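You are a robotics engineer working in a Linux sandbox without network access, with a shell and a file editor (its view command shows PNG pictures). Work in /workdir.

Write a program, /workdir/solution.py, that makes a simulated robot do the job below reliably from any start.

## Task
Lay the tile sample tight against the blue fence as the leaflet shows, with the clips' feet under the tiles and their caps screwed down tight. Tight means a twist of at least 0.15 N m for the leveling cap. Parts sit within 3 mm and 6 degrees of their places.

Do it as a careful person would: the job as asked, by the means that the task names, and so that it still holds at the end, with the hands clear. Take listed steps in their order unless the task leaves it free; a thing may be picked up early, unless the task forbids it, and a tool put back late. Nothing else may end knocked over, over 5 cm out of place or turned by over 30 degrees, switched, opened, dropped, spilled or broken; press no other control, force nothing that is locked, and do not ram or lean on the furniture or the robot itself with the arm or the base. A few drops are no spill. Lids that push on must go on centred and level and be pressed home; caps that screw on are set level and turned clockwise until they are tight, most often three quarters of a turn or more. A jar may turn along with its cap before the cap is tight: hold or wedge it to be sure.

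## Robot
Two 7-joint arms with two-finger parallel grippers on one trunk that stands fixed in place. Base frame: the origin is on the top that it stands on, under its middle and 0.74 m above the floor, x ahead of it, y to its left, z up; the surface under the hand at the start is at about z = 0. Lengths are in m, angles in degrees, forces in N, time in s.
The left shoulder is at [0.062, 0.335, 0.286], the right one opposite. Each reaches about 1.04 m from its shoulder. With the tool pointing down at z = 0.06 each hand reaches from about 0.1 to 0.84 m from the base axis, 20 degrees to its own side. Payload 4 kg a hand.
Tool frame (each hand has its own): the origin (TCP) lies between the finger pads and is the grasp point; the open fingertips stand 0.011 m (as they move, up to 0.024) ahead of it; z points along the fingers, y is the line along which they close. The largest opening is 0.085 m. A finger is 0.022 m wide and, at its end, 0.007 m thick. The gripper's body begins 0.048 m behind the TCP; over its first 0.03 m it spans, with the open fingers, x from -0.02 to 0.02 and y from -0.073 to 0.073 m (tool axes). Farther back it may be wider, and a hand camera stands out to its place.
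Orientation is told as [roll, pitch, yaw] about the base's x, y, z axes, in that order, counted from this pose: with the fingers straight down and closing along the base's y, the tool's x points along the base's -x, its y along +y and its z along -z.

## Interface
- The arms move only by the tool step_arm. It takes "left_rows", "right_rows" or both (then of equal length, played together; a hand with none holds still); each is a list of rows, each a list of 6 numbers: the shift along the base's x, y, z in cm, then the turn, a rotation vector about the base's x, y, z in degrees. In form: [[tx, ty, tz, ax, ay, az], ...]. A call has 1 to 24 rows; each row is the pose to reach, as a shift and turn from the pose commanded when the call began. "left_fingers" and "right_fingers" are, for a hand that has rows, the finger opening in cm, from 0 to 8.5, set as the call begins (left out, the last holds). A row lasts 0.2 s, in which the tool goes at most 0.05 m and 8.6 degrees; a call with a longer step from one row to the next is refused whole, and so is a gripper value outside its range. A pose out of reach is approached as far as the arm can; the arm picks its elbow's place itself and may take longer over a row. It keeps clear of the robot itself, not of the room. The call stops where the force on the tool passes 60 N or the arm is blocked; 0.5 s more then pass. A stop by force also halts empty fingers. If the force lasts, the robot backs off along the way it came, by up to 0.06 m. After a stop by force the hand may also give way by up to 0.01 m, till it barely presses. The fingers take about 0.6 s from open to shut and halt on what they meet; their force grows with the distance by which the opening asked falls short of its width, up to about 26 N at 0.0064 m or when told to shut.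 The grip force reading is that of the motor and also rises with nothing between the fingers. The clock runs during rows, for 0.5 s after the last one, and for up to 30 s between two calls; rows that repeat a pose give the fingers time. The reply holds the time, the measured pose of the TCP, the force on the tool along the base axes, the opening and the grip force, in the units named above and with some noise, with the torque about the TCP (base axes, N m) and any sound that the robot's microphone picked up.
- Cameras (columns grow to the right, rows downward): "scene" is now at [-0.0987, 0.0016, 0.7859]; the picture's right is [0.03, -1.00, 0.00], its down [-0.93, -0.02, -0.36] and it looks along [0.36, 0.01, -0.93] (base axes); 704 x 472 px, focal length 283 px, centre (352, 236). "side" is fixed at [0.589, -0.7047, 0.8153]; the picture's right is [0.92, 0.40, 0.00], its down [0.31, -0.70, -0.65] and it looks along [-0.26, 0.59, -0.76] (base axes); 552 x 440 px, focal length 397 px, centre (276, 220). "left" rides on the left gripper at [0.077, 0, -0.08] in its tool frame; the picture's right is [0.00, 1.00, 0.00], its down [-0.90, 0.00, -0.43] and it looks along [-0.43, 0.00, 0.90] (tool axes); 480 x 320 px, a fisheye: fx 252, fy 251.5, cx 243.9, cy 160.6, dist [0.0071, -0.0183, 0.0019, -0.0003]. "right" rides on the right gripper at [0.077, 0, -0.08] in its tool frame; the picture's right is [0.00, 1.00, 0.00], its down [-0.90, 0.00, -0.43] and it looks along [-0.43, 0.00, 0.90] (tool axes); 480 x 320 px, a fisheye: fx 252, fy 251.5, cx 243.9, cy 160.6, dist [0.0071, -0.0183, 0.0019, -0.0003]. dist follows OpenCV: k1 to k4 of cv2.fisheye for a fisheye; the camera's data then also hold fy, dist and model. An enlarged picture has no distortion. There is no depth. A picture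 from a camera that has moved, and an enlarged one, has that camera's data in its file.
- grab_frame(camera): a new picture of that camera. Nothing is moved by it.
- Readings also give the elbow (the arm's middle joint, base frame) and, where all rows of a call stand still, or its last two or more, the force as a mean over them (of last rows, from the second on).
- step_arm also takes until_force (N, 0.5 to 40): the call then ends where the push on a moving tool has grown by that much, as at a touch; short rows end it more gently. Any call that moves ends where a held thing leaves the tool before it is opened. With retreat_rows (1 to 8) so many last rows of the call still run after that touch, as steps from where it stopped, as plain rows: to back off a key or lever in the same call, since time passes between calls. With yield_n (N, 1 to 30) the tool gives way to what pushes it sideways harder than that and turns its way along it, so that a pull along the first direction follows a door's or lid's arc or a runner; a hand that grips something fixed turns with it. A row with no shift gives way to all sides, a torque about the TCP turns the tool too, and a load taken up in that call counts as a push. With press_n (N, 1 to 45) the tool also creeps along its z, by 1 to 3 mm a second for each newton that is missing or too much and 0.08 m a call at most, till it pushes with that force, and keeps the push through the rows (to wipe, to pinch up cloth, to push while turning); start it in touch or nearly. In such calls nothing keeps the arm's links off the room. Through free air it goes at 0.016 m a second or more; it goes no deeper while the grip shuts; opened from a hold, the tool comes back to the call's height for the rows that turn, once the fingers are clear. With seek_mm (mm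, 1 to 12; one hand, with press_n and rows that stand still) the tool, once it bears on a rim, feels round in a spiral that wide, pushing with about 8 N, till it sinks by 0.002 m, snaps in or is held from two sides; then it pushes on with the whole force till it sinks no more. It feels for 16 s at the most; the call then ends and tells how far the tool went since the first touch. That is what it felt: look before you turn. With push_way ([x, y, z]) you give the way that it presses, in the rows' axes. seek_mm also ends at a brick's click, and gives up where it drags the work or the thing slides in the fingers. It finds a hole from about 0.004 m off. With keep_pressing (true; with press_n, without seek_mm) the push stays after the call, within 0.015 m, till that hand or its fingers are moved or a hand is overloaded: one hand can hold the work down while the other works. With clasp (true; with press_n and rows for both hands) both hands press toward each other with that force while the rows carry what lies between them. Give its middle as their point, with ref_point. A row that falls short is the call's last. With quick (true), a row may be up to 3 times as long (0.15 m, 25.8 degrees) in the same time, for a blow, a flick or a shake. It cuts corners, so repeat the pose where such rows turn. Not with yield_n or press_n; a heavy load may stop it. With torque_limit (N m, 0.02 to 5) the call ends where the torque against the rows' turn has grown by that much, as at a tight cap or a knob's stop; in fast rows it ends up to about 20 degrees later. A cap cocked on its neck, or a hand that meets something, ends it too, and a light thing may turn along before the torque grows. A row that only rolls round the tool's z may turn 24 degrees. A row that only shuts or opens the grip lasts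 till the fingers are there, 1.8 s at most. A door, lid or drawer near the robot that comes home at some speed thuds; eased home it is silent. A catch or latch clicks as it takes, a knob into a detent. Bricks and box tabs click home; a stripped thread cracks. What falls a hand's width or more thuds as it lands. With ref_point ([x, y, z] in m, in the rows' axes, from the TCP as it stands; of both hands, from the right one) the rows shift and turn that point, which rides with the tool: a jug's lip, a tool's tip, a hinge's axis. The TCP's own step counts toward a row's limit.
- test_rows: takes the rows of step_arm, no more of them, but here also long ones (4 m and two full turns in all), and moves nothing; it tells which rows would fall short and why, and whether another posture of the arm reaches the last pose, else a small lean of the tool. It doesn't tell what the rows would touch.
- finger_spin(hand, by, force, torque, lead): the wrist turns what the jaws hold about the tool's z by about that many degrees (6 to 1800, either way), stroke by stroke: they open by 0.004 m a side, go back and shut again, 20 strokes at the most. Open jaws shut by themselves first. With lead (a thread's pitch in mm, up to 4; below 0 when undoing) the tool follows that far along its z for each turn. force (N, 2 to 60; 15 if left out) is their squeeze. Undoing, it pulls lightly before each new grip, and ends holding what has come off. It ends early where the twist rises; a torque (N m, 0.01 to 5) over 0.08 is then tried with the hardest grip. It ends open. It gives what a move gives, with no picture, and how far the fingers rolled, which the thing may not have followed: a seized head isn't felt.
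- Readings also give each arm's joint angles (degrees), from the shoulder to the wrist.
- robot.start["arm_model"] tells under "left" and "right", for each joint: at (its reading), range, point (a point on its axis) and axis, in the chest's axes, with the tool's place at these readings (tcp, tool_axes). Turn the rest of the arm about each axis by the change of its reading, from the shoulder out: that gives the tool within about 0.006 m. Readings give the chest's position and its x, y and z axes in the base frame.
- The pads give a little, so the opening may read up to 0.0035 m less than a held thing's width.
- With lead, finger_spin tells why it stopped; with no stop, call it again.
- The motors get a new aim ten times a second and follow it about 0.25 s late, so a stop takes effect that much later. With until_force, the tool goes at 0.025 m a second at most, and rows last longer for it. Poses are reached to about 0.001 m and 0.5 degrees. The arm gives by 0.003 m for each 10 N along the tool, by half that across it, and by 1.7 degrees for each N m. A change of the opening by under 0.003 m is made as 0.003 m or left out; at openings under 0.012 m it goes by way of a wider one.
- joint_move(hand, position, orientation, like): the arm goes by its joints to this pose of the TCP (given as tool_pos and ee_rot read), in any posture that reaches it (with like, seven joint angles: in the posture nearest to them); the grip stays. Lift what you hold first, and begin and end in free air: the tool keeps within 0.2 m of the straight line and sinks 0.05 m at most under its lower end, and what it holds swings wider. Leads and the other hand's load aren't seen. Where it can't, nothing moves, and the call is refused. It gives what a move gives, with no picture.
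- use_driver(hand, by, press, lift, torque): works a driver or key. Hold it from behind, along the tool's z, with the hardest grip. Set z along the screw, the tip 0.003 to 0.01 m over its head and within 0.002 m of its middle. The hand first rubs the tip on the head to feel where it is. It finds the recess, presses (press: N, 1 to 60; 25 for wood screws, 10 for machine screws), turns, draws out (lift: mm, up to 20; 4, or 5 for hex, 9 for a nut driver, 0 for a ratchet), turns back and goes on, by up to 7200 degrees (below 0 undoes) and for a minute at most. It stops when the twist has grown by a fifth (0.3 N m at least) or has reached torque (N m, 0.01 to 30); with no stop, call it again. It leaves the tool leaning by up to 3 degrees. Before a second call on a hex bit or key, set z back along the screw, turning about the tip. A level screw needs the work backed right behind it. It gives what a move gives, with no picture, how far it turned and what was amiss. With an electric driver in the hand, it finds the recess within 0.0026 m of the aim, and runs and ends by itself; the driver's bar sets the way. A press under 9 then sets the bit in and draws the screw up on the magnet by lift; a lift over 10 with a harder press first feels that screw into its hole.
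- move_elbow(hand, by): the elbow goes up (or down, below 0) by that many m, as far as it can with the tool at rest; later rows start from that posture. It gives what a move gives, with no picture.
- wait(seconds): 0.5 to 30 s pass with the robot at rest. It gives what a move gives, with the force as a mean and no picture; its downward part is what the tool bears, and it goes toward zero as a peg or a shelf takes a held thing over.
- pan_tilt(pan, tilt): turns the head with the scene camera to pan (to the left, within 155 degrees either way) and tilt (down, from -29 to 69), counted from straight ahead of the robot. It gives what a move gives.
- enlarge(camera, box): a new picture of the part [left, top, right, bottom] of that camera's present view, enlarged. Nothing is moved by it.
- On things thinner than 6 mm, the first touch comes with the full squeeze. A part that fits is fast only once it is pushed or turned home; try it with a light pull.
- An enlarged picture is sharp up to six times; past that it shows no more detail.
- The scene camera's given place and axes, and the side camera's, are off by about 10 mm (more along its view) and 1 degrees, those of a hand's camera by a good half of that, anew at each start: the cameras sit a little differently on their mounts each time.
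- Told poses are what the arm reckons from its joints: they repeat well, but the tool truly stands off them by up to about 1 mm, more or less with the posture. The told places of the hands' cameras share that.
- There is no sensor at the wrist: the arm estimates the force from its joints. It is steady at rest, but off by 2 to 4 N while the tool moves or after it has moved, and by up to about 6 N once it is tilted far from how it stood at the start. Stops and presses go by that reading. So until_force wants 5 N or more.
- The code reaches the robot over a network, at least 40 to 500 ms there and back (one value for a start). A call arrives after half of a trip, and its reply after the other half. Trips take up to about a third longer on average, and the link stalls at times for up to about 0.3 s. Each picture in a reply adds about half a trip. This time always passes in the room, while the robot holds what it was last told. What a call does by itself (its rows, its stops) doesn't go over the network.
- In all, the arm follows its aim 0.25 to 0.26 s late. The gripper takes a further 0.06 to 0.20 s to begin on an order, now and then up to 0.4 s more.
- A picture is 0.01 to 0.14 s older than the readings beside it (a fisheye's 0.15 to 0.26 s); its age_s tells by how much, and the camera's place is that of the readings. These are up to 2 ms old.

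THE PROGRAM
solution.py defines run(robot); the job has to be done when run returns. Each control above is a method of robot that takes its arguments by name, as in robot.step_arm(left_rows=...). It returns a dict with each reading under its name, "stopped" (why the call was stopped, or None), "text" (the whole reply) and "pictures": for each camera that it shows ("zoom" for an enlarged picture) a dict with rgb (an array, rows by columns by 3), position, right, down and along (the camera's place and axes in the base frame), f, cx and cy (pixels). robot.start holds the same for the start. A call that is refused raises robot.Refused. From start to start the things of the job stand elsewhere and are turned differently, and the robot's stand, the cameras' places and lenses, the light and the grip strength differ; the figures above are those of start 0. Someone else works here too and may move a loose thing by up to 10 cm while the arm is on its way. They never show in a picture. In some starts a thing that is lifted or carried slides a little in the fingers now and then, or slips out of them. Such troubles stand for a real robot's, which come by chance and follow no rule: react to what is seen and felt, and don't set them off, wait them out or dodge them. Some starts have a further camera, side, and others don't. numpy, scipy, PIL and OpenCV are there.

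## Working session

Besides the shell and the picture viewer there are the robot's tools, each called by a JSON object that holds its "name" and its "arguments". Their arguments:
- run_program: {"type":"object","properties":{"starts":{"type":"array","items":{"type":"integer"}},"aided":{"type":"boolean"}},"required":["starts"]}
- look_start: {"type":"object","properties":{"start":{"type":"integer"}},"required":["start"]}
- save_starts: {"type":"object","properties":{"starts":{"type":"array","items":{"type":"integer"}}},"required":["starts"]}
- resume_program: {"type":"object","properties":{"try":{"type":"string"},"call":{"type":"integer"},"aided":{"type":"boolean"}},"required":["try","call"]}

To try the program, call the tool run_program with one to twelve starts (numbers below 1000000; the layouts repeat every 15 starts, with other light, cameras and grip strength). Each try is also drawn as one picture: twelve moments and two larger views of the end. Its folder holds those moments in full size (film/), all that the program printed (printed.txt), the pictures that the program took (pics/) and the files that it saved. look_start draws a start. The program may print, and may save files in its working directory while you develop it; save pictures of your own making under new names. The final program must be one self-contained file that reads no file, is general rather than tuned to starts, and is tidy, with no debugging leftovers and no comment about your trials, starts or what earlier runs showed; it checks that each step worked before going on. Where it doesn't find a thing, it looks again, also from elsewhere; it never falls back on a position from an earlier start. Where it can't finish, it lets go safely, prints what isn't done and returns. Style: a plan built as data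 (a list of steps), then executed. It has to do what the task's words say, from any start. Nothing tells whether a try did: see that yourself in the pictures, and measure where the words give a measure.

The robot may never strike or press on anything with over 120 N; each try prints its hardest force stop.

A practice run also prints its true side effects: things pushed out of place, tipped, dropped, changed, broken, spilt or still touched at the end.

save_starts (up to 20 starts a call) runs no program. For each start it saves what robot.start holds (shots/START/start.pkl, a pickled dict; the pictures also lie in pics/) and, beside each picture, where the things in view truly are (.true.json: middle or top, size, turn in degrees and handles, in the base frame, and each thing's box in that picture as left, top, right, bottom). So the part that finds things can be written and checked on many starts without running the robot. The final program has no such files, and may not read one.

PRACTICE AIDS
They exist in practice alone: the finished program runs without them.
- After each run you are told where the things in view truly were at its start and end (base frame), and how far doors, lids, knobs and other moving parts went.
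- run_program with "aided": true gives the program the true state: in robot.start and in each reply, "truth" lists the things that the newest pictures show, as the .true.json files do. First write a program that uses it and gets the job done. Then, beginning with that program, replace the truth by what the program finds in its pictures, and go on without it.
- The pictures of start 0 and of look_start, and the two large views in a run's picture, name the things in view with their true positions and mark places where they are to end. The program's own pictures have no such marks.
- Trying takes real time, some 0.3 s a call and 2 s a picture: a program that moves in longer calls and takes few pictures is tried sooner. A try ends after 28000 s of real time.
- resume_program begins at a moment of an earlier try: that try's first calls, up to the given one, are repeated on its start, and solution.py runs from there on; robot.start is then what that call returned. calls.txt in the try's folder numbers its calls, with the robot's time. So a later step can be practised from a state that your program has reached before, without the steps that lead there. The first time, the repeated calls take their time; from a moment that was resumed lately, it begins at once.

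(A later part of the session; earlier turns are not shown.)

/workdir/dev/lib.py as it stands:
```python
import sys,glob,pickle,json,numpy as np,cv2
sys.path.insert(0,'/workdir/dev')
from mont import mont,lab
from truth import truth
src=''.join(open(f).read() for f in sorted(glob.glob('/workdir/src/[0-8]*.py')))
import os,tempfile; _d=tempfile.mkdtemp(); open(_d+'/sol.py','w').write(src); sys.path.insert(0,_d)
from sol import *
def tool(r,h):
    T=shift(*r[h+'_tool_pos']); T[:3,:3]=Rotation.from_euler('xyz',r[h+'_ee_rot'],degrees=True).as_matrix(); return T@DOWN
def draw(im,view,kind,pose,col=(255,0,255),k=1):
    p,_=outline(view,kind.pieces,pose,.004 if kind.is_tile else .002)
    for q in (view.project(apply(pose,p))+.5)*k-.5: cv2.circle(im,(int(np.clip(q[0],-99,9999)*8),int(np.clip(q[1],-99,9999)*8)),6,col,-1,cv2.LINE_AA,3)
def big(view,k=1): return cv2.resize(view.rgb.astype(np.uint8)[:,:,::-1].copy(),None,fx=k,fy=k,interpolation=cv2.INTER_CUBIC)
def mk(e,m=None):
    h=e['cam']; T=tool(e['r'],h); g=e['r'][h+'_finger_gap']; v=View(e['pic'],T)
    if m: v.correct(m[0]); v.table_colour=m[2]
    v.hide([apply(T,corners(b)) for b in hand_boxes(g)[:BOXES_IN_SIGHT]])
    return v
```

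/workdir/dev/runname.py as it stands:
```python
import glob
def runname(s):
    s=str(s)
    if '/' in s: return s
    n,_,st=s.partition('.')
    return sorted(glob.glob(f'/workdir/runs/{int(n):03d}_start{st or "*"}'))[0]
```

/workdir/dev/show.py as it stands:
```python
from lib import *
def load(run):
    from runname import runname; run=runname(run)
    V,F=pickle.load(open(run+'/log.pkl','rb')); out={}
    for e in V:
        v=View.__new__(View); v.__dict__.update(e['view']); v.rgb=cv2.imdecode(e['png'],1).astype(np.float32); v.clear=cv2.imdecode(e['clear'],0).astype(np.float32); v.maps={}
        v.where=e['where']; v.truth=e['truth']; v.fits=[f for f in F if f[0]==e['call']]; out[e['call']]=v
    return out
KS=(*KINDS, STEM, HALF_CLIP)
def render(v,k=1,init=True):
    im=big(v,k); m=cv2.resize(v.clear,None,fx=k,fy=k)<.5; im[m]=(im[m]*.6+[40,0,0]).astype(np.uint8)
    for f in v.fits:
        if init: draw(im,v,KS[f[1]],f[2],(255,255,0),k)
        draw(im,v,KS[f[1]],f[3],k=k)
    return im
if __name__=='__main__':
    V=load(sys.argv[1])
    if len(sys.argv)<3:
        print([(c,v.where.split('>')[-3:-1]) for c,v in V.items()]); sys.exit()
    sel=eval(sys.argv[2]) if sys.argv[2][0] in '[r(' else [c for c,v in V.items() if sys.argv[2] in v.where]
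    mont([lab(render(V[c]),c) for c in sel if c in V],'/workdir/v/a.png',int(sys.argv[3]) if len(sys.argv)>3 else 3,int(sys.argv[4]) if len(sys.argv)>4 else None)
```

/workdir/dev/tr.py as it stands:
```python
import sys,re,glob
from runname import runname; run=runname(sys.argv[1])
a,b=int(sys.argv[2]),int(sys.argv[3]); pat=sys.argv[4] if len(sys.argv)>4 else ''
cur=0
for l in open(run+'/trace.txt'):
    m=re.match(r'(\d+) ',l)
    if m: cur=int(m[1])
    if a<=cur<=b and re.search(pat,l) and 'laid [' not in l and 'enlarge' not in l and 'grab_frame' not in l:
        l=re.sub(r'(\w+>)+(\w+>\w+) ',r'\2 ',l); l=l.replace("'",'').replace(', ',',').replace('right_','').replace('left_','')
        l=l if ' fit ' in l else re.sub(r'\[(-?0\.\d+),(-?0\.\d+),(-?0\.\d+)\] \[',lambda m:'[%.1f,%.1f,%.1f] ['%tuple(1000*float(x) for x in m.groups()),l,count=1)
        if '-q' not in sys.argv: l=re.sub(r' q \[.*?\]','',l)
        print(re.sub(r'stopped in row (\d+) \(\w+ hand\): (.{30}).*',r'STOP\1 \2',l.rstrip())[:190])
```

View /workdir/v/a.png

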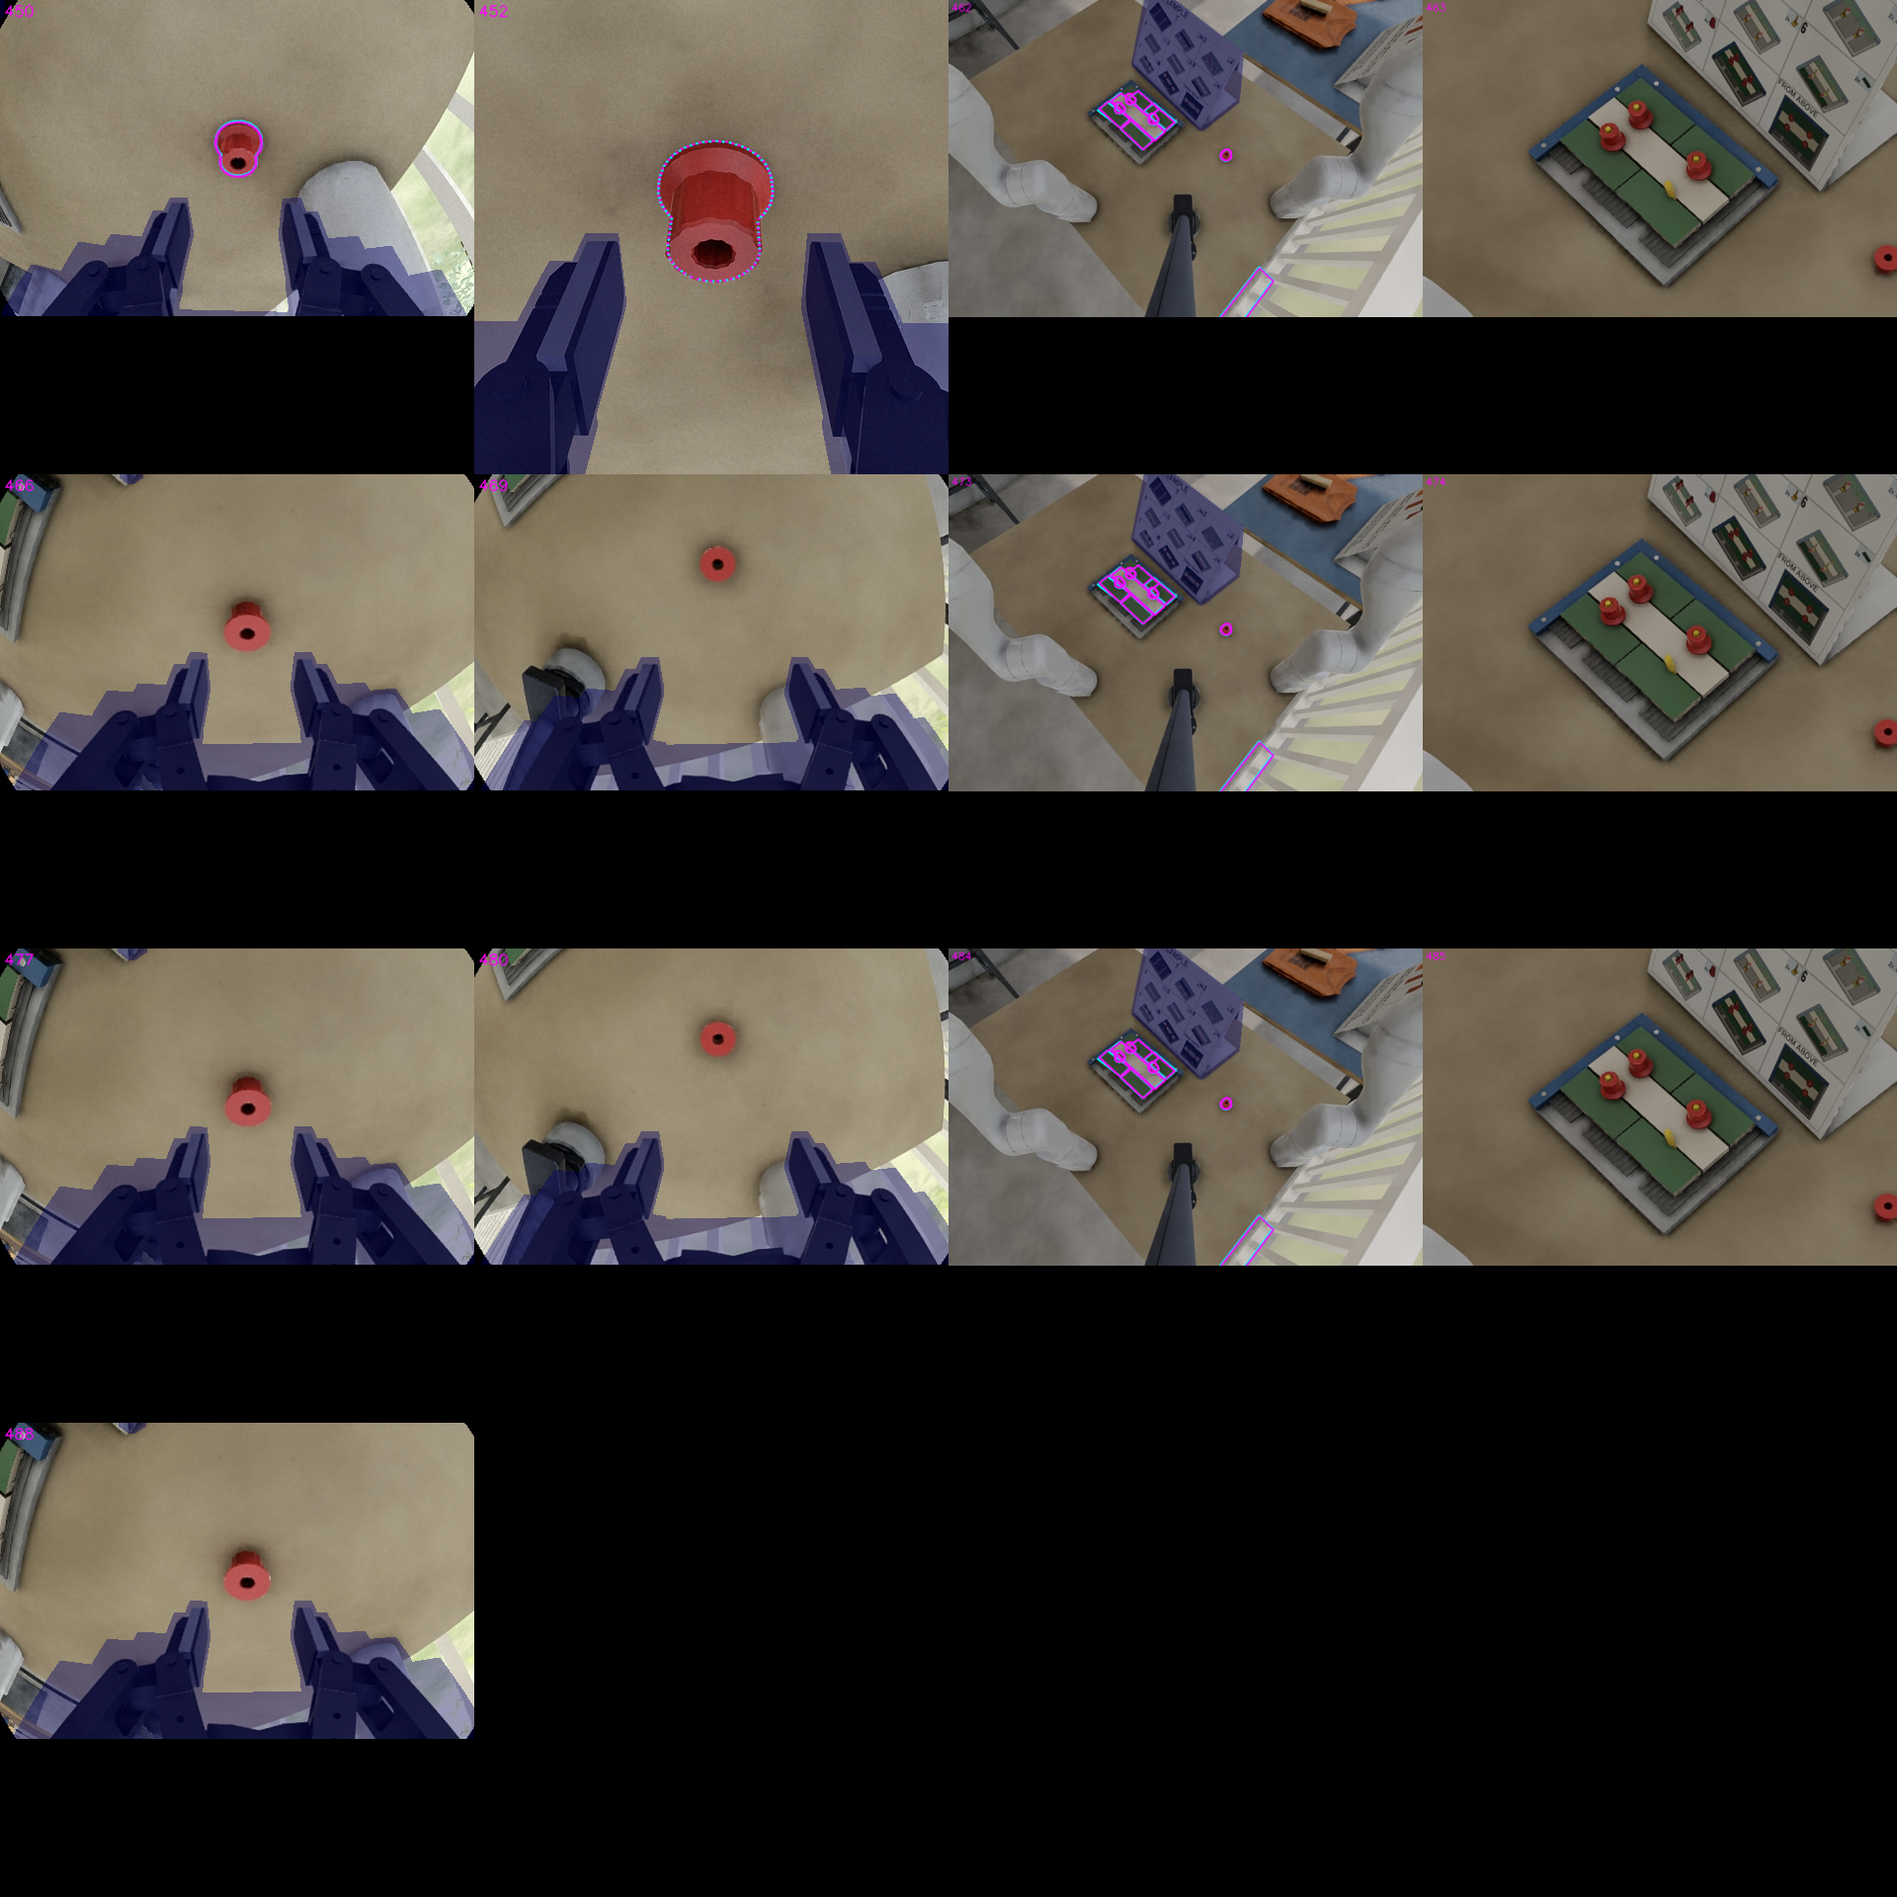

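```bash
cd /workdir && python3 dev/tr.py 26.3 255 290 | cut -c1-190; echo; python3 dev/tr.py 26.3 370 513 | cut -c1-230
```

```text
255 448s R lower>bear 2 {until_force: 6.0} [262.6,-188.0,58.1] [-0.4,-11.7,179.7] F [-0.6,0.8,2.6] Tz 0.06 g 0.0095 STOP2 the force on the tool changed 
256 449s R lower>bear 1  [262.5,-189.1,58.9] [-0.4,-11.7,179.7] F [-0.8,1.4,1.2] Tz 0.0 g 0.0095
257 450s R lower>bear 2 {until_force: 6.0} [263.4,-188.4,58.0] [-0.4,-11.7,179.7] F [-0.9,0.7,1.6] Tz 0.01 g 0.0095 STOP2 the force on the tool changed 
258 452s R set_clip>bear 1  [262.6,-188.7,62.1] [-0.4,-11.7,179.7] F [-0.4,0.3,0.3] Tz -0.08 g 0.0095
259 453s R glide>follow 2  [262.8,-186.5,61.1] [-0.4,-11.7,179.7] F [-0.8,-0.6,1.2] Tz -0.12 g 0.0095
260 454s R lower>bear 2 {until_force: 6.0} [263.6,-186.7,57.7] [-0.4,-11.7,179.7] F [-0.1,-0.2,1.6] Tz -0.09 g 0.0095 STOP2 the force on the tool changed 
261 455s R lower>bear 1  [262.1,-186.7,59.0] [-0.4,-11.7,179.7] F [-0.1,0.0,0.7] Tz -0.13 g 0.0095
262 456s R lower>bear 2 {until_force: 6.0} [262.6,-186.6,57.7] [-0.4,-11.7,179.7] F [0.1,0.5,1.2] Tz -0.07 g 0.0095 STOP2 the force on the tool changed 
263 458s R set_clip>bear 2  [262.4,-186.7,61.9] [-0.4,-11.7,179.7] F [0.2,0.7,-0.5] Tz -0.18 g 0.0095
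264 459s R glide>follow 2  [263.5,-189.1,61.6] [-0.4,-11.7,179.2] F [0.2,1.2,0.0] Tz -0.17 g 0.0095
265 460s R lower>bear 2 {until_force: 6.0} [264.0,-189.1,57.8] [-0.4,-12.2,179.2] F [-0.1,1.9,2.4] Tz -0.07 g 0.0095 STOP2 the force on the tool changed 
266 461s R lower>bear 1  [262.7,-189.4,58.9] [-0.4,-12.2,179.2] F [0.0,1.8,1.4] Tz -0.13 g 0.0095
267 463s R lower>bear 2 {until_force: 6.0} [263.1,-189.0,58.0] [-0.4,-12.2,179.2] F [0.1,1.3,1.6] Tz -0.13 g 0.0095 STOP2 the force on the tool changed 
268 464s R set_clip>bear 1  [263.0,-189.1,62.0] [-0.4,-12.2,179.3] F [0.0,0.5,0.2] Tz -0.23 g 0.0095
269 465s R glide>follow 2  [262.8,-186.0,61.8] [-0.4,-11.7,179.2] F [0.2,-0.4,0.6] Tz -0.22 g 0.0095
270 466s R lower>bear 2 {until_force: 6.0} [263.9,-186.0,57.7] [-0.4,-11.7,179.2] F [-0.2,0.4,1.4] Tz -0.12 g 0.0095 STOP2 the force on the tool changed 
271 467s R lower>bear 1  [263.7,-185.9,58.9] [-0.4,-11.7,179.2] F [0.0,0.0,0.4] Tz -0.13 g 0.0095
272 469s R lower>bear 2 {until_force: 6.0} [264.1,-185.9,57.8] [-0.4,-11.7,179.2] F [0.5,-0.3,0.9] Tz -0.07 g 0.0095 STOP2 the force on the tool changed 
273 470s R set_clip>bear 1  [263.3,-186.0,61.8] [-0.4,-11.7,179.2] F [0.6,0.0,-0.2] Tz -0.13 g 0.0095
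PRINT slide a clip under the cream tile: the clips foot doesnt drop into its channel
274 471s R glide>follow 4  [262.9,-186.2,114.9] [-0.4,-11.7,179.2] F [-0.8,-0.4,-0.9] Tz -0.12 g 0.0095
276 474s R travel>follow 5  [241.2,-40.7,114.5] [-0.2,-11.7,179.6] F [-0.3,0.0,0.5] Tz -0.1 g 0.0095
    fit clip agree 0.77 sight 0.46 moved [0.1,0.5,-0.0] [-0.0,0.0,12.1] err [-0.7,0.0,-0.1] yaw -6.7 tilt 0.2/0
    fit clip agree 1.00 sight 0.47 moved [-0.2,-0.0,-0.6] [-0.0,0.2,18.4] err [-1.0,-0.5,-0.6] yaw -0.4 tilt 0.1/0
278 476s R glide>follow 5  [242.0,-40.9,57.6] [0.1,-11.6,161.2] F [-1.1,-1.2,0.5] Tz 0.01 g 0.0095
279 478s R lower>bear 4 {until_force: 6.0} [242.3,-40.7,42.5] [0.1,-11.6,161.3] F [-1.2,-1.5,2.2] Tz -0.02 g 0.0095
280 479s R release>fingers 1 {fingers: 3.4} [242.4,-40.8,42.4] [-0.4,-11.7,161.3] F [-1.1,-1.3,0.8] Tz -0.06 g 0.034
281 481s R glide>follow 4  [242.1,-40.9,97.0] [-0.4,-11.7,161.3] F [-0.3,0.1,-0.7] Tz -0.11 g 0.034
283 483s R travel>follow 4 {fingers: 3.4} [256.2,-40.0,108.3] [0.3,-12.0,-179.9] F [-1.1,-1.0,-0.3] Tz -0.13 g 0.034
285 486s R take>follow 4 {fingers: 3.4} [250.3,-39.7,76.9] [0.3,-12.0,-179.9] F [1.2,-0.1,1.3] Tz 0.01 g 0.034
    fit clip agree 1.00 sight 1.00 moved [-0.5,-0.3,0.0] [0.0,0.0,0.2] err [-0.2,0.5,0.0] yaw 0.3 tilt 0.0/0
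287 489s R lower>bear 9 {until_force: 6.0} [242.7,-40.5,41.3] [0.3,-12.1,-179.9] F [-1.0,0.5,1.6] Tz 0.09 g 0.034
288 490s R take>fingers 1 {fingers: 0} [242.9,-40.7,42.2] [0.3,-12.0,-179.9] F [-1.3,0.6,1.4] Tz 0.04 g 0.0095
289 492s R glide>follow 5  [258.7,-39.9,113.3] [0.3,-12.0,-179.9] F [0.2,0.3,-0.2] Tz -0.07 g 0.0095

370 637s R route>mend_posture 0 {hand: right,by: 0.2} [49.4,174.3,94.7] [-0.1,-0.1,45.8] F [-1.6,1.6,0.7] Tz 0.01 g 0.0497
372 640s R travel>follow 8  [199.6,-0.4,95.0] [-0.3,0.0,0.4] F [-1.1,1.8,-0.9] Tz -0.01 g 0.0497
    fit green tile agree 0.93 sight 0.58 moved [-0.2,-0.0,-0.3] [0.0,-0.1,0.0] err [0.9,-0.5,-0.2] yaw -0.0 tilt 0.2/0
    fit green tile agree 1.00 sight 0.59 moved [0.2,-0.1,-2.9] [0.0,-0.2,0.0] err [1.2,-0.6,-2.8] yaw -0.0 tilt 0.2/0
374 642s R glide>follow 5  [200.2,0.5,38.5] [-0.2,0.0,0.5] F [-0.3,-0.3,-0.7] Tz -0.07 g 0.0497
375 644s R lower>bear 4 {until_force: 6.0} [200.3,0.2,23.1] [-0.1,-0.1,0.5] F [-1.1,0.0,2.6] Tz 0.06 g 0.0497 STOP4 the force on the tool changed 
376 645s R release>fingers 1 {fingers: 6.8} [200.4,0.2,23.1] [-0.2,0.0,0.5] F [0.1,0.8,0.4] Tz 0.03 g 0.068
377 647s R glide>follow 5  [199.9,0.4,88.8] [-0.1,-0.1,0.5] F [-2.3,-0.4,-0.1] Tz 0.01 g 0.068
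379 653s R park>follow 24  [456.6,-262.1,223.2] [0.2,0.2,-165.9] F [-1.2,1.4,1.0] Tz -0.06 g 0.068
380 659s R park>follow 22  [397.0,-613.3,340.2] [0.2,0.0,50.0] F [-1.0,1.7,0.7] Tz -0.04 g 0.068
382 664s L travel>follow 21 {fingers: 6.8} [199.7,-0.2,100.8] [0.1,-0.1,179.8] F [0.2,0.6,0.7] Tz 0.18 g 0.0697
384 668s L take>follow 6 {fingers: 6.8} [200.2,0.0,32.6] [0.1,-0.1,-179.7] F [0.1,1.3,1.6] Tz 0.09 g 0.0697
    fit green tile agree 0.97 sight 1.00 moved [-0.2,-0.2,0.0] [0.0,0.0,-0.1] err [0.1,-0.3,0.0] yaw 0.2 tilt 0.0/0
386 670s L lower>bear 3 {until_force: 6.0} [200.2,-0.4,22.1] [0.1,-0.1,-179.7] F [1.0,1.7,1.6] Tz 0.1 g 0.0697
387 672s L take>fingers 1 {fingers: 0} [200.6,-0.4,22.1] [0.1,-0.1,-179.6] F [2.3,1.6,2.3] Tz 0.13 g 0.0497
388 673s L glide>follow 5  [200.5,-0.4,94.1] [0.1,-0.1,-179.6] F [0.2,0.5,-2.1] Tz -0.04 g 0.0497
389 test_rows left route>can_follow left hand would fall short: row 12,13 (row 12: the arm would meet the other arm; short by 0.018 m and 5.0 degrees; no clear posture reaches the last pose 
390 test_rows left route>can_follow left hand would fall short: row 12,13 (row 12: the arm would meet the other arm; short by 0.006 m and 1.0 degrees; no clear posture reaches the last pose 
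391 test_rows left route>can_follow left hand would fall short: row 11,12,13 (row 11: the arm would meet the other arm; short by 0.014 m and 8.0 degrees; no clear posture reaches the last po
392 test_rows left route>can_follow left hand would fall short: row 14,15 (row 14: the arm would meet the other arm; short by 0.01 m and 1.0 degrees; no clear posture reaches the last pose f
393 test_rows left route>can_follow left hand would fall short: row 12,13,14,15 (row 12: the arm would meet the other arm; short by 0.004 m and 3.0 degrees; no clear posture reaches the last
394 test_rows left route>can_follow left hand would fall short: row 16,17 (row 16: the arm would meet the other arm; short by 0.017 m and 4.0 degrees; no clear posture reaches the last pose 
396 681s L park>follow 21  [396.6,613.5,340.5] [-0.1,0.1,-50.1] F [0.7,-0.6,-0.9] Tz 0.09 g 0.0497
397 test_rows left route>can_follow left hand would fall short: row 24 (row 24: the arm would meet the other arm; short by 0.071 m and 11.0 degrees; no clear posture reaches the last pose fr
398 test_rows left route>can_follow left hand would fall short: row 24 (row 24: the arm would meet the other arm; short by 0.071 m and 11.0 degrees; no clear posture reaches the last pose fr
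399 test_rows left route>can_follow left hand would fall short: row 24 (row 24: the arm would meet the other arm; short by 0.071 m and 11.0 degrees; no clear posture reaches the last pose fr
400 test_rows left route>can_follow left hand would fall short: row 24 (row 24: the arm would meet the other arm; short by 0.071 m and 11.0 degrees; no clear posture reaches the last pose fr
401 test_rows left route>can_follow left hand would fall short: row 24 (row 24: the arm would meet the other arm; short by 0.071 m and 11.0 degrees; no clear posture reaches the last pose fr
402 test_rows left route>can_follow left hand would fall short: row 24 (row 24: the arm would meet the other arm; short by 0.071 m and 11.0 degrees; no clear posture reaches the last pose fr
PRINT lay a green tile in the last row: the left hand has no free way
404 690s L travel>follow 24  [440.5,279.9,93.6] [-0.1,0.0,-120.0] F [1.1,1.4,-0.2] Tz 0.07 g 0.0497
405 691s L travel>follow 1  [440.5,280.1,93.6] [-0.1,0.0,-120.1] F [1.0,1.4,-0.3] Tz 0.08 g 0.0497
    fit green tile agree 0.76 sight 0.67 moved [-0.5,0.0,-0.1] [0.0,-0.0,-0.0] err [-0.1,0.1,-0.6] yaw -0.2 tilt 0.3/0
    fit green tile agree 0.91 sight 0.78 moved [-0.4,-0.8,-2.3] [-0.5,0.3,0.0] err [0.0,-0.8,-2.8] yaw -0.2 tilt 0.5/0
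407 693s L glide>follow 5  [440.7,279.6,37.0] [-0.1,0.0,-120.1] F [0.3,0.6,0.6] Tz 0.02 g 0.0497
408 695s L lower>bear 4 {until_force: 6.0} [440.9,279.6,22.1] [0.0,0.0,-119.6] F [1.6,0.6,0.7] Tz 0.14 g 0.0497 STOP4 the force on the tool changed 
409 697s L release>fingers 1 {fingers: 6.8} [440.9,279.6,22.0] [0.0,0.0,-119.6] F [1.7,0.3,0.8] Tz 0.12 g 0.068
410 699s L glide>follow 5  [440.5,279.7,89.1] [0.1,0.0,-119.6] F [0.7,-0.1,-0.8] Tz -0.15 g 0.068
412 700s L travel>follow 2 {fingers: 6.8} [439.6,280.0,101.0] [0.0,0.0,-120.1] F [1.6,2.3,-0.4] Tz 0.02 g 0.068
414 703s L take>follow 6 {fingers: 6.8} [440.7,280.2,32.0] [0.0,0.0,-120.1] F [0.3,1.0,0.4] Tz 0.14 g 0.068
    fit green tile agree 0.99 sight 1.00 moved [-0.0,-0.3,0.0] [0.0,0.0,-0.0] err [-0.2,0.4,0.0] yaw 0.2 tilt 0.0/0
416 705s L lower>bear 3 {until_force: 6.0} [440.1,279.9,22.7] [0.0,0.0,-120.1] F [0.1,0.6,1.0] Tz 0.2 g 0.068
417 707s L take>fingers 1 {fingers: 0} [440.0,279.8,23.1] [0.0,0.0,-120.1] F [0.0,-0.1,0.9] Tz 0.17 g 0.0497
418 709s L glide>follow 5  [439.9,280.2,94.7] [0.0,0.0,-120.1] F [0.3,0.1,-0.6] Tz 0.13 g 0.0497
419 test_rows left route>can_follow left hand would fall short: row 22 (row 22: the arm would meet the other arm; short by 0.029 m and 5.0 degrees; no clear posture reaches the last pose fro
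420 test_rows left route>can_follow left hand would fall short: row 22 (row 22: the arm would meet the other arm; short by 0.03 m and 5.0 degrees; no clear posture reaches the last pose from
421 test_rows left route>can_follow left hand would fall short: row 23 (row 23: the arm would meet the other arm; short by 0.033 m and 5.0 degrees; no clear posture reaches the last pose fro
422 test_rows left route>can_follow left hand would fall short: row 24 (row 24: the arm would meet the other arm; short by 0.029 m and 5.0 degrees; no clear posture reaches the last pose fro
423 test_rows left route>can_follow left hand would fall short: row 23,24 (row 23: the arm would meet the other arm; short by 0.029 m and 5.0 degrees; no clear posture reaches the last pose 
424 test_rows left route>can_follow left hand would fall short: row 23,24 (row 23: the arm would meet the other arm; short by 0.029 m and 5.0 degrees; no clear posture reaches the last pose 
426 718s L park>follow 24  [499.5,463.0,333.4] [0.2,-0.3,-99.0] F [1.6,0.3,-1.6] Tz 0.05 g 0.0497
427 724s L park>follow 24  [397.2,612.7,340.1] [0.3,-0.1,-50.1] F [-0.6,0.9,-1.5] Tz 0.14 g 0.0497
428 test_rows left route>can_follow left hand would fall short: row 24 (row 24: the arm would meet the other arm; short by 0.035 m and 5.0 degrees; no clear posture reaches the last pose fro
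429 test_rows left route>can_follow left hand would fall short: row 24 (row 24: the arm would meet the other arm; short by 0.067 m and 11.0 degrees; no clear posture reaches the last pose fr
430 test_rows left route>can_follow left hand would fall short: row 24 (row 24: the arm would meet the other arm; short by 0.067 m and 11.0 degrees; no clear posture reaches the last pose fr
431 test_rows left route>can_follow left hand would fall short: row 24 (row 24: the arm would meet the other arm; short by 0.058 m and 9.0 degrees; no clear posture reaches the last pose fro
432 test_rows left route>can_follow left hand would fall short: row 24 (row 24: the arm would meet the other arm; short by 0.067 m and 11.0 degrees; no clear posture reaches the last pose fr
433 test_rows left route>can_follow left hand would fall short: row 24 (row 24: the arm would meet the other arm; short by 0.058 m and 9.0 degrees; no clear posture reaches the last pose fro
PRINT lay a green tile in the last row: the left hand has no free way
435 733s L travel>follow 24  [439.5,280.7,94.2] [-0.1,0.0,-119.9] F [2.0,0.6,-0.8] Tz 0.21 g 0.0497
436 734s L travel>follow 1  [439.9,280.6,94.4] [-0.1,-0.1,-120.1] F [2.0,0.4,-0.7] Tz 0.18 g 0.0497
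    fit green tile agree 0.77 sight 0.70 moved [-0.5,0.0,-0.3] [0.1,-0.1,-0.0] err [-0.7,0.5,0.4] yaw 0.2 tilt 0.1/0
    fit green tile agree 1.00 sight 0.77 moved [-0.4,-0.9,-2.7] [-0.5,0.3,0.0] err [-0.6,-0.4,-2.0] yaw 0.2 tilt 0.7/0
438 736s L glide>follow 5  [440.3,281.0,40.1] [-0.1,0.6,-120.1] F [0.2,1.9,0.4] Tz 0.12 g 0.0497
439 738s L lower>bear 4 {until_force: 6.0} [440.6,280.8,24.0] [-0.1,0.5,-120.1] F [0.9,1.7,-0.1] Tz 0.25 g 0.0497
440 739s L release>fingers 1 {fingers: 6.8} [440.8,280.8,24.4] [-0.1,0.6,-120.1] F [0.9,1.7,1.4] Tz 0.24 g 0.068
441 741s L glide>follow 5  [441.0,281.0,88.6] [-0.1,0.6,-120.1] F [-0.2,0.1,0.0] Tz 0.04 g 0.068
443 742s L travel>follow 2 {fingers: 6.8} [440.0,280.1,100.7] [0.1,0.1,-120.1] F [0.0,1.0,0.2] Tz -0.05 g 0.068
445 746s L take>follow 6 {fingers: 6.8} [441.2,281.3,32.4] [0.1,0.1,-120.1] F [1.5,0.6,1.1] Tz 0.23 g 0.068
    fit green tile agree 1.00 sight 1.00 moved [-0.1,-0.4,0.0] [0.0,0.0,-0.1] err [-0.0,0.0,0.0] yaw -0.1 tilt 0.0/0
447 747s L lower>bear 3 {until_force: 6.0} [441.1,280.9,22.6] [0.1,0.1,-120.1] F [1.0,1.2,1.4] Tz 0.3 g 0.068
448 749s L take>fingers 1 {fingers: 0} [441.1,280.9,22.7] [0.1,0.1,-120.1] F [1.2,1.8,1.0] Tz 0.31 g 0.0497
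449 751s L glide>follow 5  [441.2,281.0,94.3] [0.3,0.1,-120.1] F [1.2,0.0,1.2] Tz -0.01 g 0.022 STOP5 the held thing left the tool; 
PRINT lay a green tile in the last row: the green tile slipped out of the fingers
450 752s L recover>fingers 1 {fingers: 3.2} [441.0,281.2,94.6] [0.1,0.0,-120.1] F [0.2,0.8,0.1] Tz 0.03 g 0.032
452 759s L park>follow 24  [499.8,464.1,334.7] [0.4,-0.1,-98.7] F [0.9,-0.2,0.1] Tz 0.07 g 0.032
453 764s L park>follow 24  [397.1,613.1,340.3] [0.0,0.1,-50.2] F [-0.3,1.4,1.2] Tz 0.03 g 0.032
454 pan_tilt search>overview {pan: 0,tilt: 68}
458 778s L travel>follow 24 {fingers: 6.8} [440.9,281.3,99.7] [-0.1,0.2,-119.5] F [1.3,1.2,-1.1] Tz 0.19 g 0.068
459 779s L travel>follow 1 {fingers: 6.8} [441.0,281.6,100.1] [0.0,0.2,-119.6] F [0.9,1.1,-0.7] Tz 0.18 g 0.068
461 782s L take>follow 6 {fingers: 6.8} [441.5,281.1,32.1] [0.0,0.1,-119.6] F [1.3,1.3,1.1] Tz 0.32 g 0.068
    fit green tile agree 0.99 sight 1.00 moved [0.5,0.6,0.0] [0.0,0.0,-0.0] err [0.0,0.6,0.0] yaw 0.2 tilt 0.0/0
463 784s L lower>bear 3 {until_force: 6.0} [441.8,280.9,22.9] [0.0,0.1,-119.6] F [1.3,0.4,1.0] Tz 0.23 g 0.068
464 786s L take>fingers 1 {fingers: 0} [441.6,281.1,23.1] [0.1,-0.2,-119.7] F [0.9,-0.2,1.6] Tz 0.18 g 0.0497
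465 788s L glide>follow 5  [441.8,281.0,96.2] [0.2,-0.2,-119.6] F [1.6,-0.7,-0.6] Tz 0.02 g 0.0497
466 test_rows left route>can_follow left hand would fall short: row 22 (row 22: the arm would meet the other arm; short by 0.029 m and 5.0 degrees; no clear posture reaches the last pose fro
467 test_rows left route>can_follow left hand would fall short: row 22 (row 22: the arm would meet the other arm; short by 0.03 m and 5.0 degrees; no clear posture reaches the last pose from
468 test_rows left route>can_follow left hand would fall short: row 23 (row 23: the arm would meet the other arm; short by 0.032 m and 4.0 degrees; no clear posture reaches the last pose fro
469 test_rows left route>can_follow left hand would fall short: row 24 (row 24: the arm would meet the other arm; short by 0.029 m and 5.0 degrees; no clear posture reaches the last pose fro
470 test_rows left route>can_follow left hand would fall short: row 23,24 (row 23: the arm would meet the other arm; short by 0.027 m and 4.0 degrees; no clear posture reaches the last pose 
471 test_rows left route>can_follow left hand would fall short: row 23,24 (row 23: the arm would meet the other arm; short by 0.028 m and 5.0 degrees; no clear posture reaches the last pose 
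473 797s L park>follow 24  [449.6,604.6,394.1] [0.0,-0.2,-29.6] F [0.6,0.9,-0.7] Tz 0.09 g 0.0497
474 800s L park>follow 14  [396.3,612.7,339.5] [-0.1,0.1,-50.1] F [0.8,0.7,-0.9] Tz 0.08 g 0.0497
475 test_rows left route>can_follow left hand would fall short: row 24 (row 24: the arm would meet the other arm; short by 0.032 m and 5.0 degrees; no clear posture reaches the last pose fro
476 test_rows left route>can_follow left hand would fall short: row 24 (row 24: the arm would meet the other arm; short by 0.065 m and 10.0 degrees; no clear posture reaches the last pose fr
477 test_rows left route>can_follow left hand would fall short: row 24 (row 24: the arm would meet the other arm; short by 0.065 m and 10.0 degrees; no clear posture reaches the last pose fr
478 test_rows left route>can_follow left hand would fall short: row 24 (row 24: the arm would meet the other arm; short by 0.066 m and 10.0 degrees; no clear posture reaches the last pose fr
479 test_rows left route>can_follow left hand would fall short: row 24 (row 24: the arm would meet the other arm; short by 0.065 m and 10.0 degrees; no clear posture reaches the last pose fr
480 test_rows left route>can_follow left hand would fall short: row 24 (row 24: the arm would meet the other arm; short by 0.066 m and 10.0 degrees; no clear posture reaches the last pose fr
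PRINT lay a green tile in the last row: the left hand has no free way
482 809s L travel>follow 24  [439.5,279.6,94.5] [-0.2,0.1,-119.6] F [1.0,1.5,-1.0] Tz 0.15 g 0.0497
483 810s L travel>follow 1  [440.0,280.1,94.8] [-0.2,0.0,-119.7] F [0.9,1.3,-1.2] Tz 0.12 g 0.0497
    fit green tile agree 0.85 sight 0.75 moved [-0.1,0.1,-0.4] [0.2,-0.1,-0.0] err [0.1,-0.2,-0.5] yaw 0.1 tilt 0.2/0
    fit green tile agree 1.00 sight 0.78 moved [-0.2,-0.5,-2.5] [-0.3,0.2,0.0] err [0.1,-0.8,-2.6] yaw 0.1 tilt 0.5/0
485 813s L glide>follow 5  [439.4,279.6,40.6] [0.2,0.3,-119.7] F [0.6,1.2,-0.5] Tz 0.26 g 0.0497
486 814s L lower>bear 4 {until_force: 6.0} [440.0,279.9,24.0] [0.2,0.3,-119.7] F [1.4,0.4,-0.4] Tz 0.32 g 0.0497
487 816s L release>fingers 1 {fingers: 6.8} [440.1,279.8,24.2] [0.2,0.3,-119.7] F [1.3,0.3,0.9] Tz 0.3 g 0.068
488 817s L glide>follow 5  [440.2,279.9,89.1] [0.2,0.3,-119.7] F [1.1,-0.3,-1.5] Tz -0.08 g 0.068
490 819s L travel>follow 2 {fingers: 6.8} [439.9,279.8,100.4] [0.1,0.2,-120.2] F [1.2,1.9,-1.1] Tz 0.02 g 0.068
492 822s L take>follow 6 {fingers: 6.8} [440.9,280.9,32.4] [0.0,0.2,-119.7] F [0.0,1.2,0.9] Tz 0.24 g 0.068
    fit green tile agree 0.97 sight 1.00 moved [-0.4,-0.4,0.0] [0.0,0.0,-0.1] err [-0.3,-0.4,0.0] yaw 0.1 tilt 0.0/0
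494 824s L lower>bear 3 {until_force: 6.0} [441.2,280.7,23.1] [0.1,0.2,-119.7] F [0.2,1.0,1.0] Tz 0.14 g 0.068
495 826s L take>fingers 1 {fingers: 0} [441.1,280.7,23.2] [0.0,0.2,-119.7] F [-0.7,0.5,1.2] Tz 0.12 g 0.0497
496 828s L glide>follow 5  [441.1,281.1,95.4] [0.1,0.2,-119.7] F [3.0,0.2,-1.5] Tz -0.08 g 0.0497
497 test_rows left route>can_follow left hand would fall short: row 22 (row 22: the arm would meet the other arm; short by 0.029 m and 5.0 degrees; no clear posture reaches the last pose fro
498 test_rows left route>can_follow left hand would fall short: row 22 (row 22: the arm would meet the other arm; short by 0.03 m and 5.0 degrees; no clear posture reaches the last pose from
499 test_rows left route>can_follow left hand would fall short: row 23 (row 23: the arm would meet the other arm; short by 0.033 m and 5.0 degrees; no clear posture reaches the last pose fro
500 test_rows left route>can_follow left hand would fall short: row 24 (row 24: the arm would meet the other arm; short by 0.03 m and 5.0 degrees; no clear posture reaches the last pose from
501 test_rows left route>can_follow left hand would fall short: row 23,24 (row 23: the arm would meet the other arm; short by 0.029 m and 5.0 degrees; no clear posture reaches the last pose 
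502 test_rows left route>can_follow left hand would fall short: row 23,24 (row 23: the arm would meet the other arm; short by 0.029 m and 5.0 degrees; no clear posture reaches the last pose 
504 836s L park>follow 24  [499.6,463.6,333.5] [0.2,-0.1,-98.9] F [1.5,0.3,-0.5] Tz 0.19 g 0.0497
505 842s L park>follow 24  [396.7,612.0,339.8] [0.0,0.0,-50.0] F [1.0,1.6,-1.6] Tz 0.04 g 0.0497
506 test_rows left route>can_follow left hand would fall short: row 24 (row 24: the arm would meet the other arm; short by 0.032 m and 5.0 degrees; no clear posture reaches the last pose fro
507 test_rows left route>can_follow left hand would fall short: row 24 (row 24: the arm would meet the other arm; short by 0.065 m and 10.0 degrees; no clear posture reaches the last pose fr
508 test_rows left route>can_follow left hand would fall short: row 24 (row 24: the arm would meet the other arm; short by 0.066 m and 10.0 degrees; no clear posture reaches the last pose fr
509 test_rows left route>can_follow left hand would fall short: row 24 (row 24: the arm would meet the other arm; short by 0.066 m and 10.0 degrees; no clear posture reaches the last pose fr
510 test_rows left route>can_follow left hand would fall short: row 24 (row 24: the arm would meet the other arm; short by 0.066 m and 10.0 degrees; no clear posture reaches the last pose fr
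511 test_rows left route>can_follow left hand would fall short: row 24 (row 24: the arm would meet the other arm; short by 0.066 m and 10.0 degrees; no clear posture reaches the last pose fr
PRINT lay a green tile in the last row: the left hand has no free way
513 847s L travel>follow 24  [460.3,604.4,423.0] [0.1,-0.1,-37.5] F [0.6,1.4,-1.0] Tz 0.21 g 0.0 STOP4 the held thing left the tool; 
PRINT Could not lay a green tile in the last row: the green tile slipped out of the fingers.
PRINT Not done: lay a green tile in the last row; put on a cap and run it down; put on a cap and run it down; put on a cap and run it down; put on a cap and run it down; screw a cap tight; s
```

View /workdir/runs/026_start3/film.png

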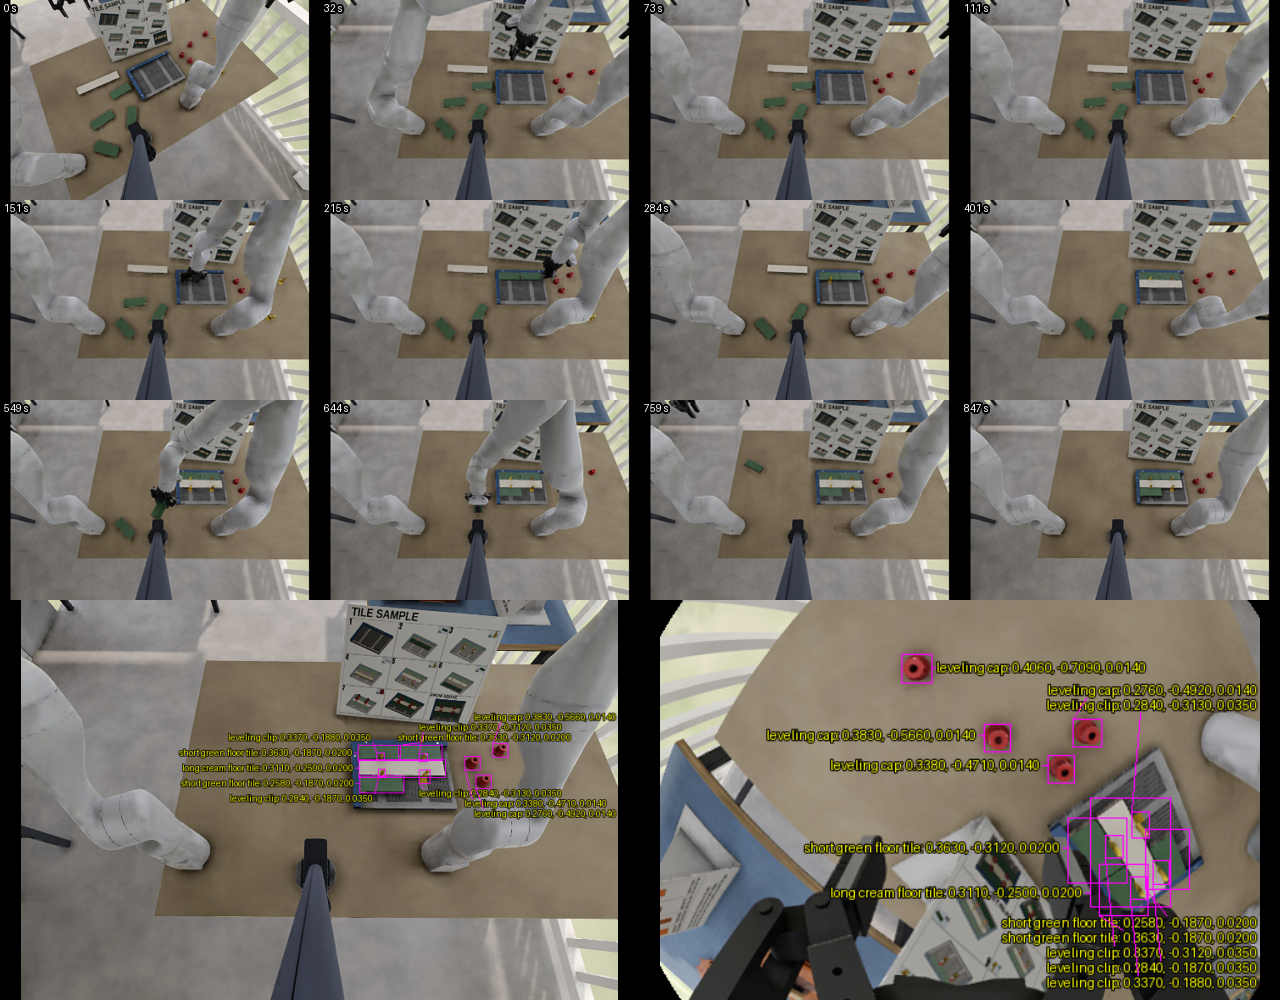

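```bash
cd /workdir
python3 dev/tr.py 26.3 238 254 | cut -c1-190; python3 dev/show.py 26.3 "[242,244,250,251,277,284]" 3 480;  for s in 1 2 3 4; do grep -h -A0 "^    fit" runs/026_start$s/trace.txt | awk '{ if ($4+0<0.8 && $3=="agree" || $5+0<0.8 && $4=="agree") print }' | head -20; echo; done
```

```text
239 426s R take>follow 4 {fingers: 3.4} [408.3,-485.0,76.1] [-0.3,-11.8,149.0] F [-0.6,0.3,1.2] Tz 0.03 g 0.034
    fit clip agree 0.99 sight 1.00 moved [-0.3,-0.1,0.0] [0.0,0.0,0.4] err [-0.2,-0.8,0.0] yaw -0.4 tilt 0.0/0
241 429s R lower>bear 9 {until_force: 6.0} [402.3,-481.3,42.6] [-0.3,-11.9,149.0] F [-0.8,1.3,2.0] Tz 0.05 g 0.034
242 431s R take>fingers 1 {fingers: 0} [402.5,-481.2,42.8] [-0.3,-11.8,149.0] F [-0.5,0.9,2.0] Tz 0.04 g 0.0095
243 432s R glide>follow 5  [415.6,-488.8,114.3] [-0.3,-11.8,149.0] F [0.0,1.6,0.0] Tz -0.04 g 0.0095
245 436s R travel>follow 10  [262.0,-187.5,114.8] [-0.2,-12.0,179.4] F [1.0,0.0,-0.5] Tz -0.13 g 0.0095
    fit clip agree 0.96 sight 0.44 moved [-0.5,0.1,0.1] [0.0,0.1,-0.0] err [-0.1,0.8,0.3] yaw -0.0 tilt 0.2/0
    fit clip agree 1.00 sight 0.44 moved [-1.6,-0.1,-1.4] [0.0,0.1,0.3] err [-1.2,0.6,-1.2] yaw 0.3 tilt 0.3/0
247 438s R glide>follow 4  [262.4,-188.2,70.2] [-0.1,-12.0,179.3] F [-0.4,1.3,2.0] Tz -0.05 g 0.0095
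248 439s R glide>follow 2  [263.9,-187.1,70.6] [-0.1,-11.9,179.3] F [-1.8,1.2,1.6] Tz -0.05 g 0.0095
249 441s R lower>bear 5 {until_force: 6.0} [263.9,-187.3,58.1] [-0.1,-11.9,179.3] F [-0.3,1.1,2.3] Tz -0.08 g 0.0095 STOP5 the force on the tool changed 
250 442s R lower>bear 1  [263.7,-187.4,59.1] [-0.1,-11.9,179.3] F [-0.3,1.6,0.9] Tz -0.02 g 0.0095
251 443s R lower>bear 2 {until_force: 6.0} [264.2,-187.2,57.7] [-0.2,-11.9,179.3] F [-0.4,1.1,2.0] Tz 0.0 g 0.0095 STOP2 the force on the tool changed 
252 444s R set_clip>bear 2  [264.2,-187.2,61.9] [-0.2,-11.9,179.3] F [-0.5,1.0,0.7] Tz -0.06 g 0.0095
253 446s R glide>follow 2  [262.2,-189.3,61.5] [-0.4,-11.7,179.7] F [-0.6,1.7,0.6] Tz 0.02 g 0.0095
254 447s R glide>follow 2  [262.4,-187.9,61.4] [-0.4,-11.7,179.7] F [-0.8,0.7,0.9] Tz -0.05 g 0.0095
    fit green tile agree 0.23 sight 0.58 moved [0.4, -0.4, -0.3] [0.1, 0.0, 0.0] err [0.1, -0.3, 4.4] yaw 0.3 tilt 0.2/0
    fit cream tile agree 0.71 sight 0.75 moved [-0.1, 0.0, 0.0] [0.0, 0.0, 0.0] err [2.4, 38.8, 0.0] yaw 0.0 tilt 0.0/0
    fit cream tile agree 0.62 sight 0.53 moved [0.3, 0.0, 0.0] [0.0, -0.0, -0.0] err [0.6, 39.4, 0.0] yaw -0.1 tilt 0.1/0
    fit cream tile agree 0.79 sight 0.51 moved [0.4, -4.0, 0.8] [-0.4, 0.0, 0.0] err [0.6, 35.3, 0.8] yaw -0.1 tilt 0.5/0


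    fit clip agree 0.77 sight 0.46 moved [0.1, 0.5, -0.0] [-0.0, 0.0, 12.1] err [-0.7, 0.0, -0.1] yaw -6.7 tilt 0.2/0
    fit green tile agree 0.76 sight 0.67 moved [-0.5, 0.0, -0.1] [0.0, -0.0, -0.0] err [-0.1, 0.1, -0.6] yaw -0.2 tilt 0.3/0
    fit green tile agree 0.77 sight 0.70 moved [-0.5, 0.0, -0.3] [0.1, -0.1, -0.0] err [-0.7, 0.5, 0.4] yaw 0.2 tilt 0.1/0

    fit cap agree 0.68 sight 0.55 moved [0.4, -0.1, -0.0] [-0.0, 0.0, 0.0] err [1.1, 0.1, -0.1] yaw -86.9 tilt 0.1/0
    fit cap agree 0.66 sight 0.56 moved [0.2, -0.9, -1.1] [-1.5, 0.4, 0.0] err [0.9, -0.6, -1.2] yaw -86.9 tilt 1.4/0
```

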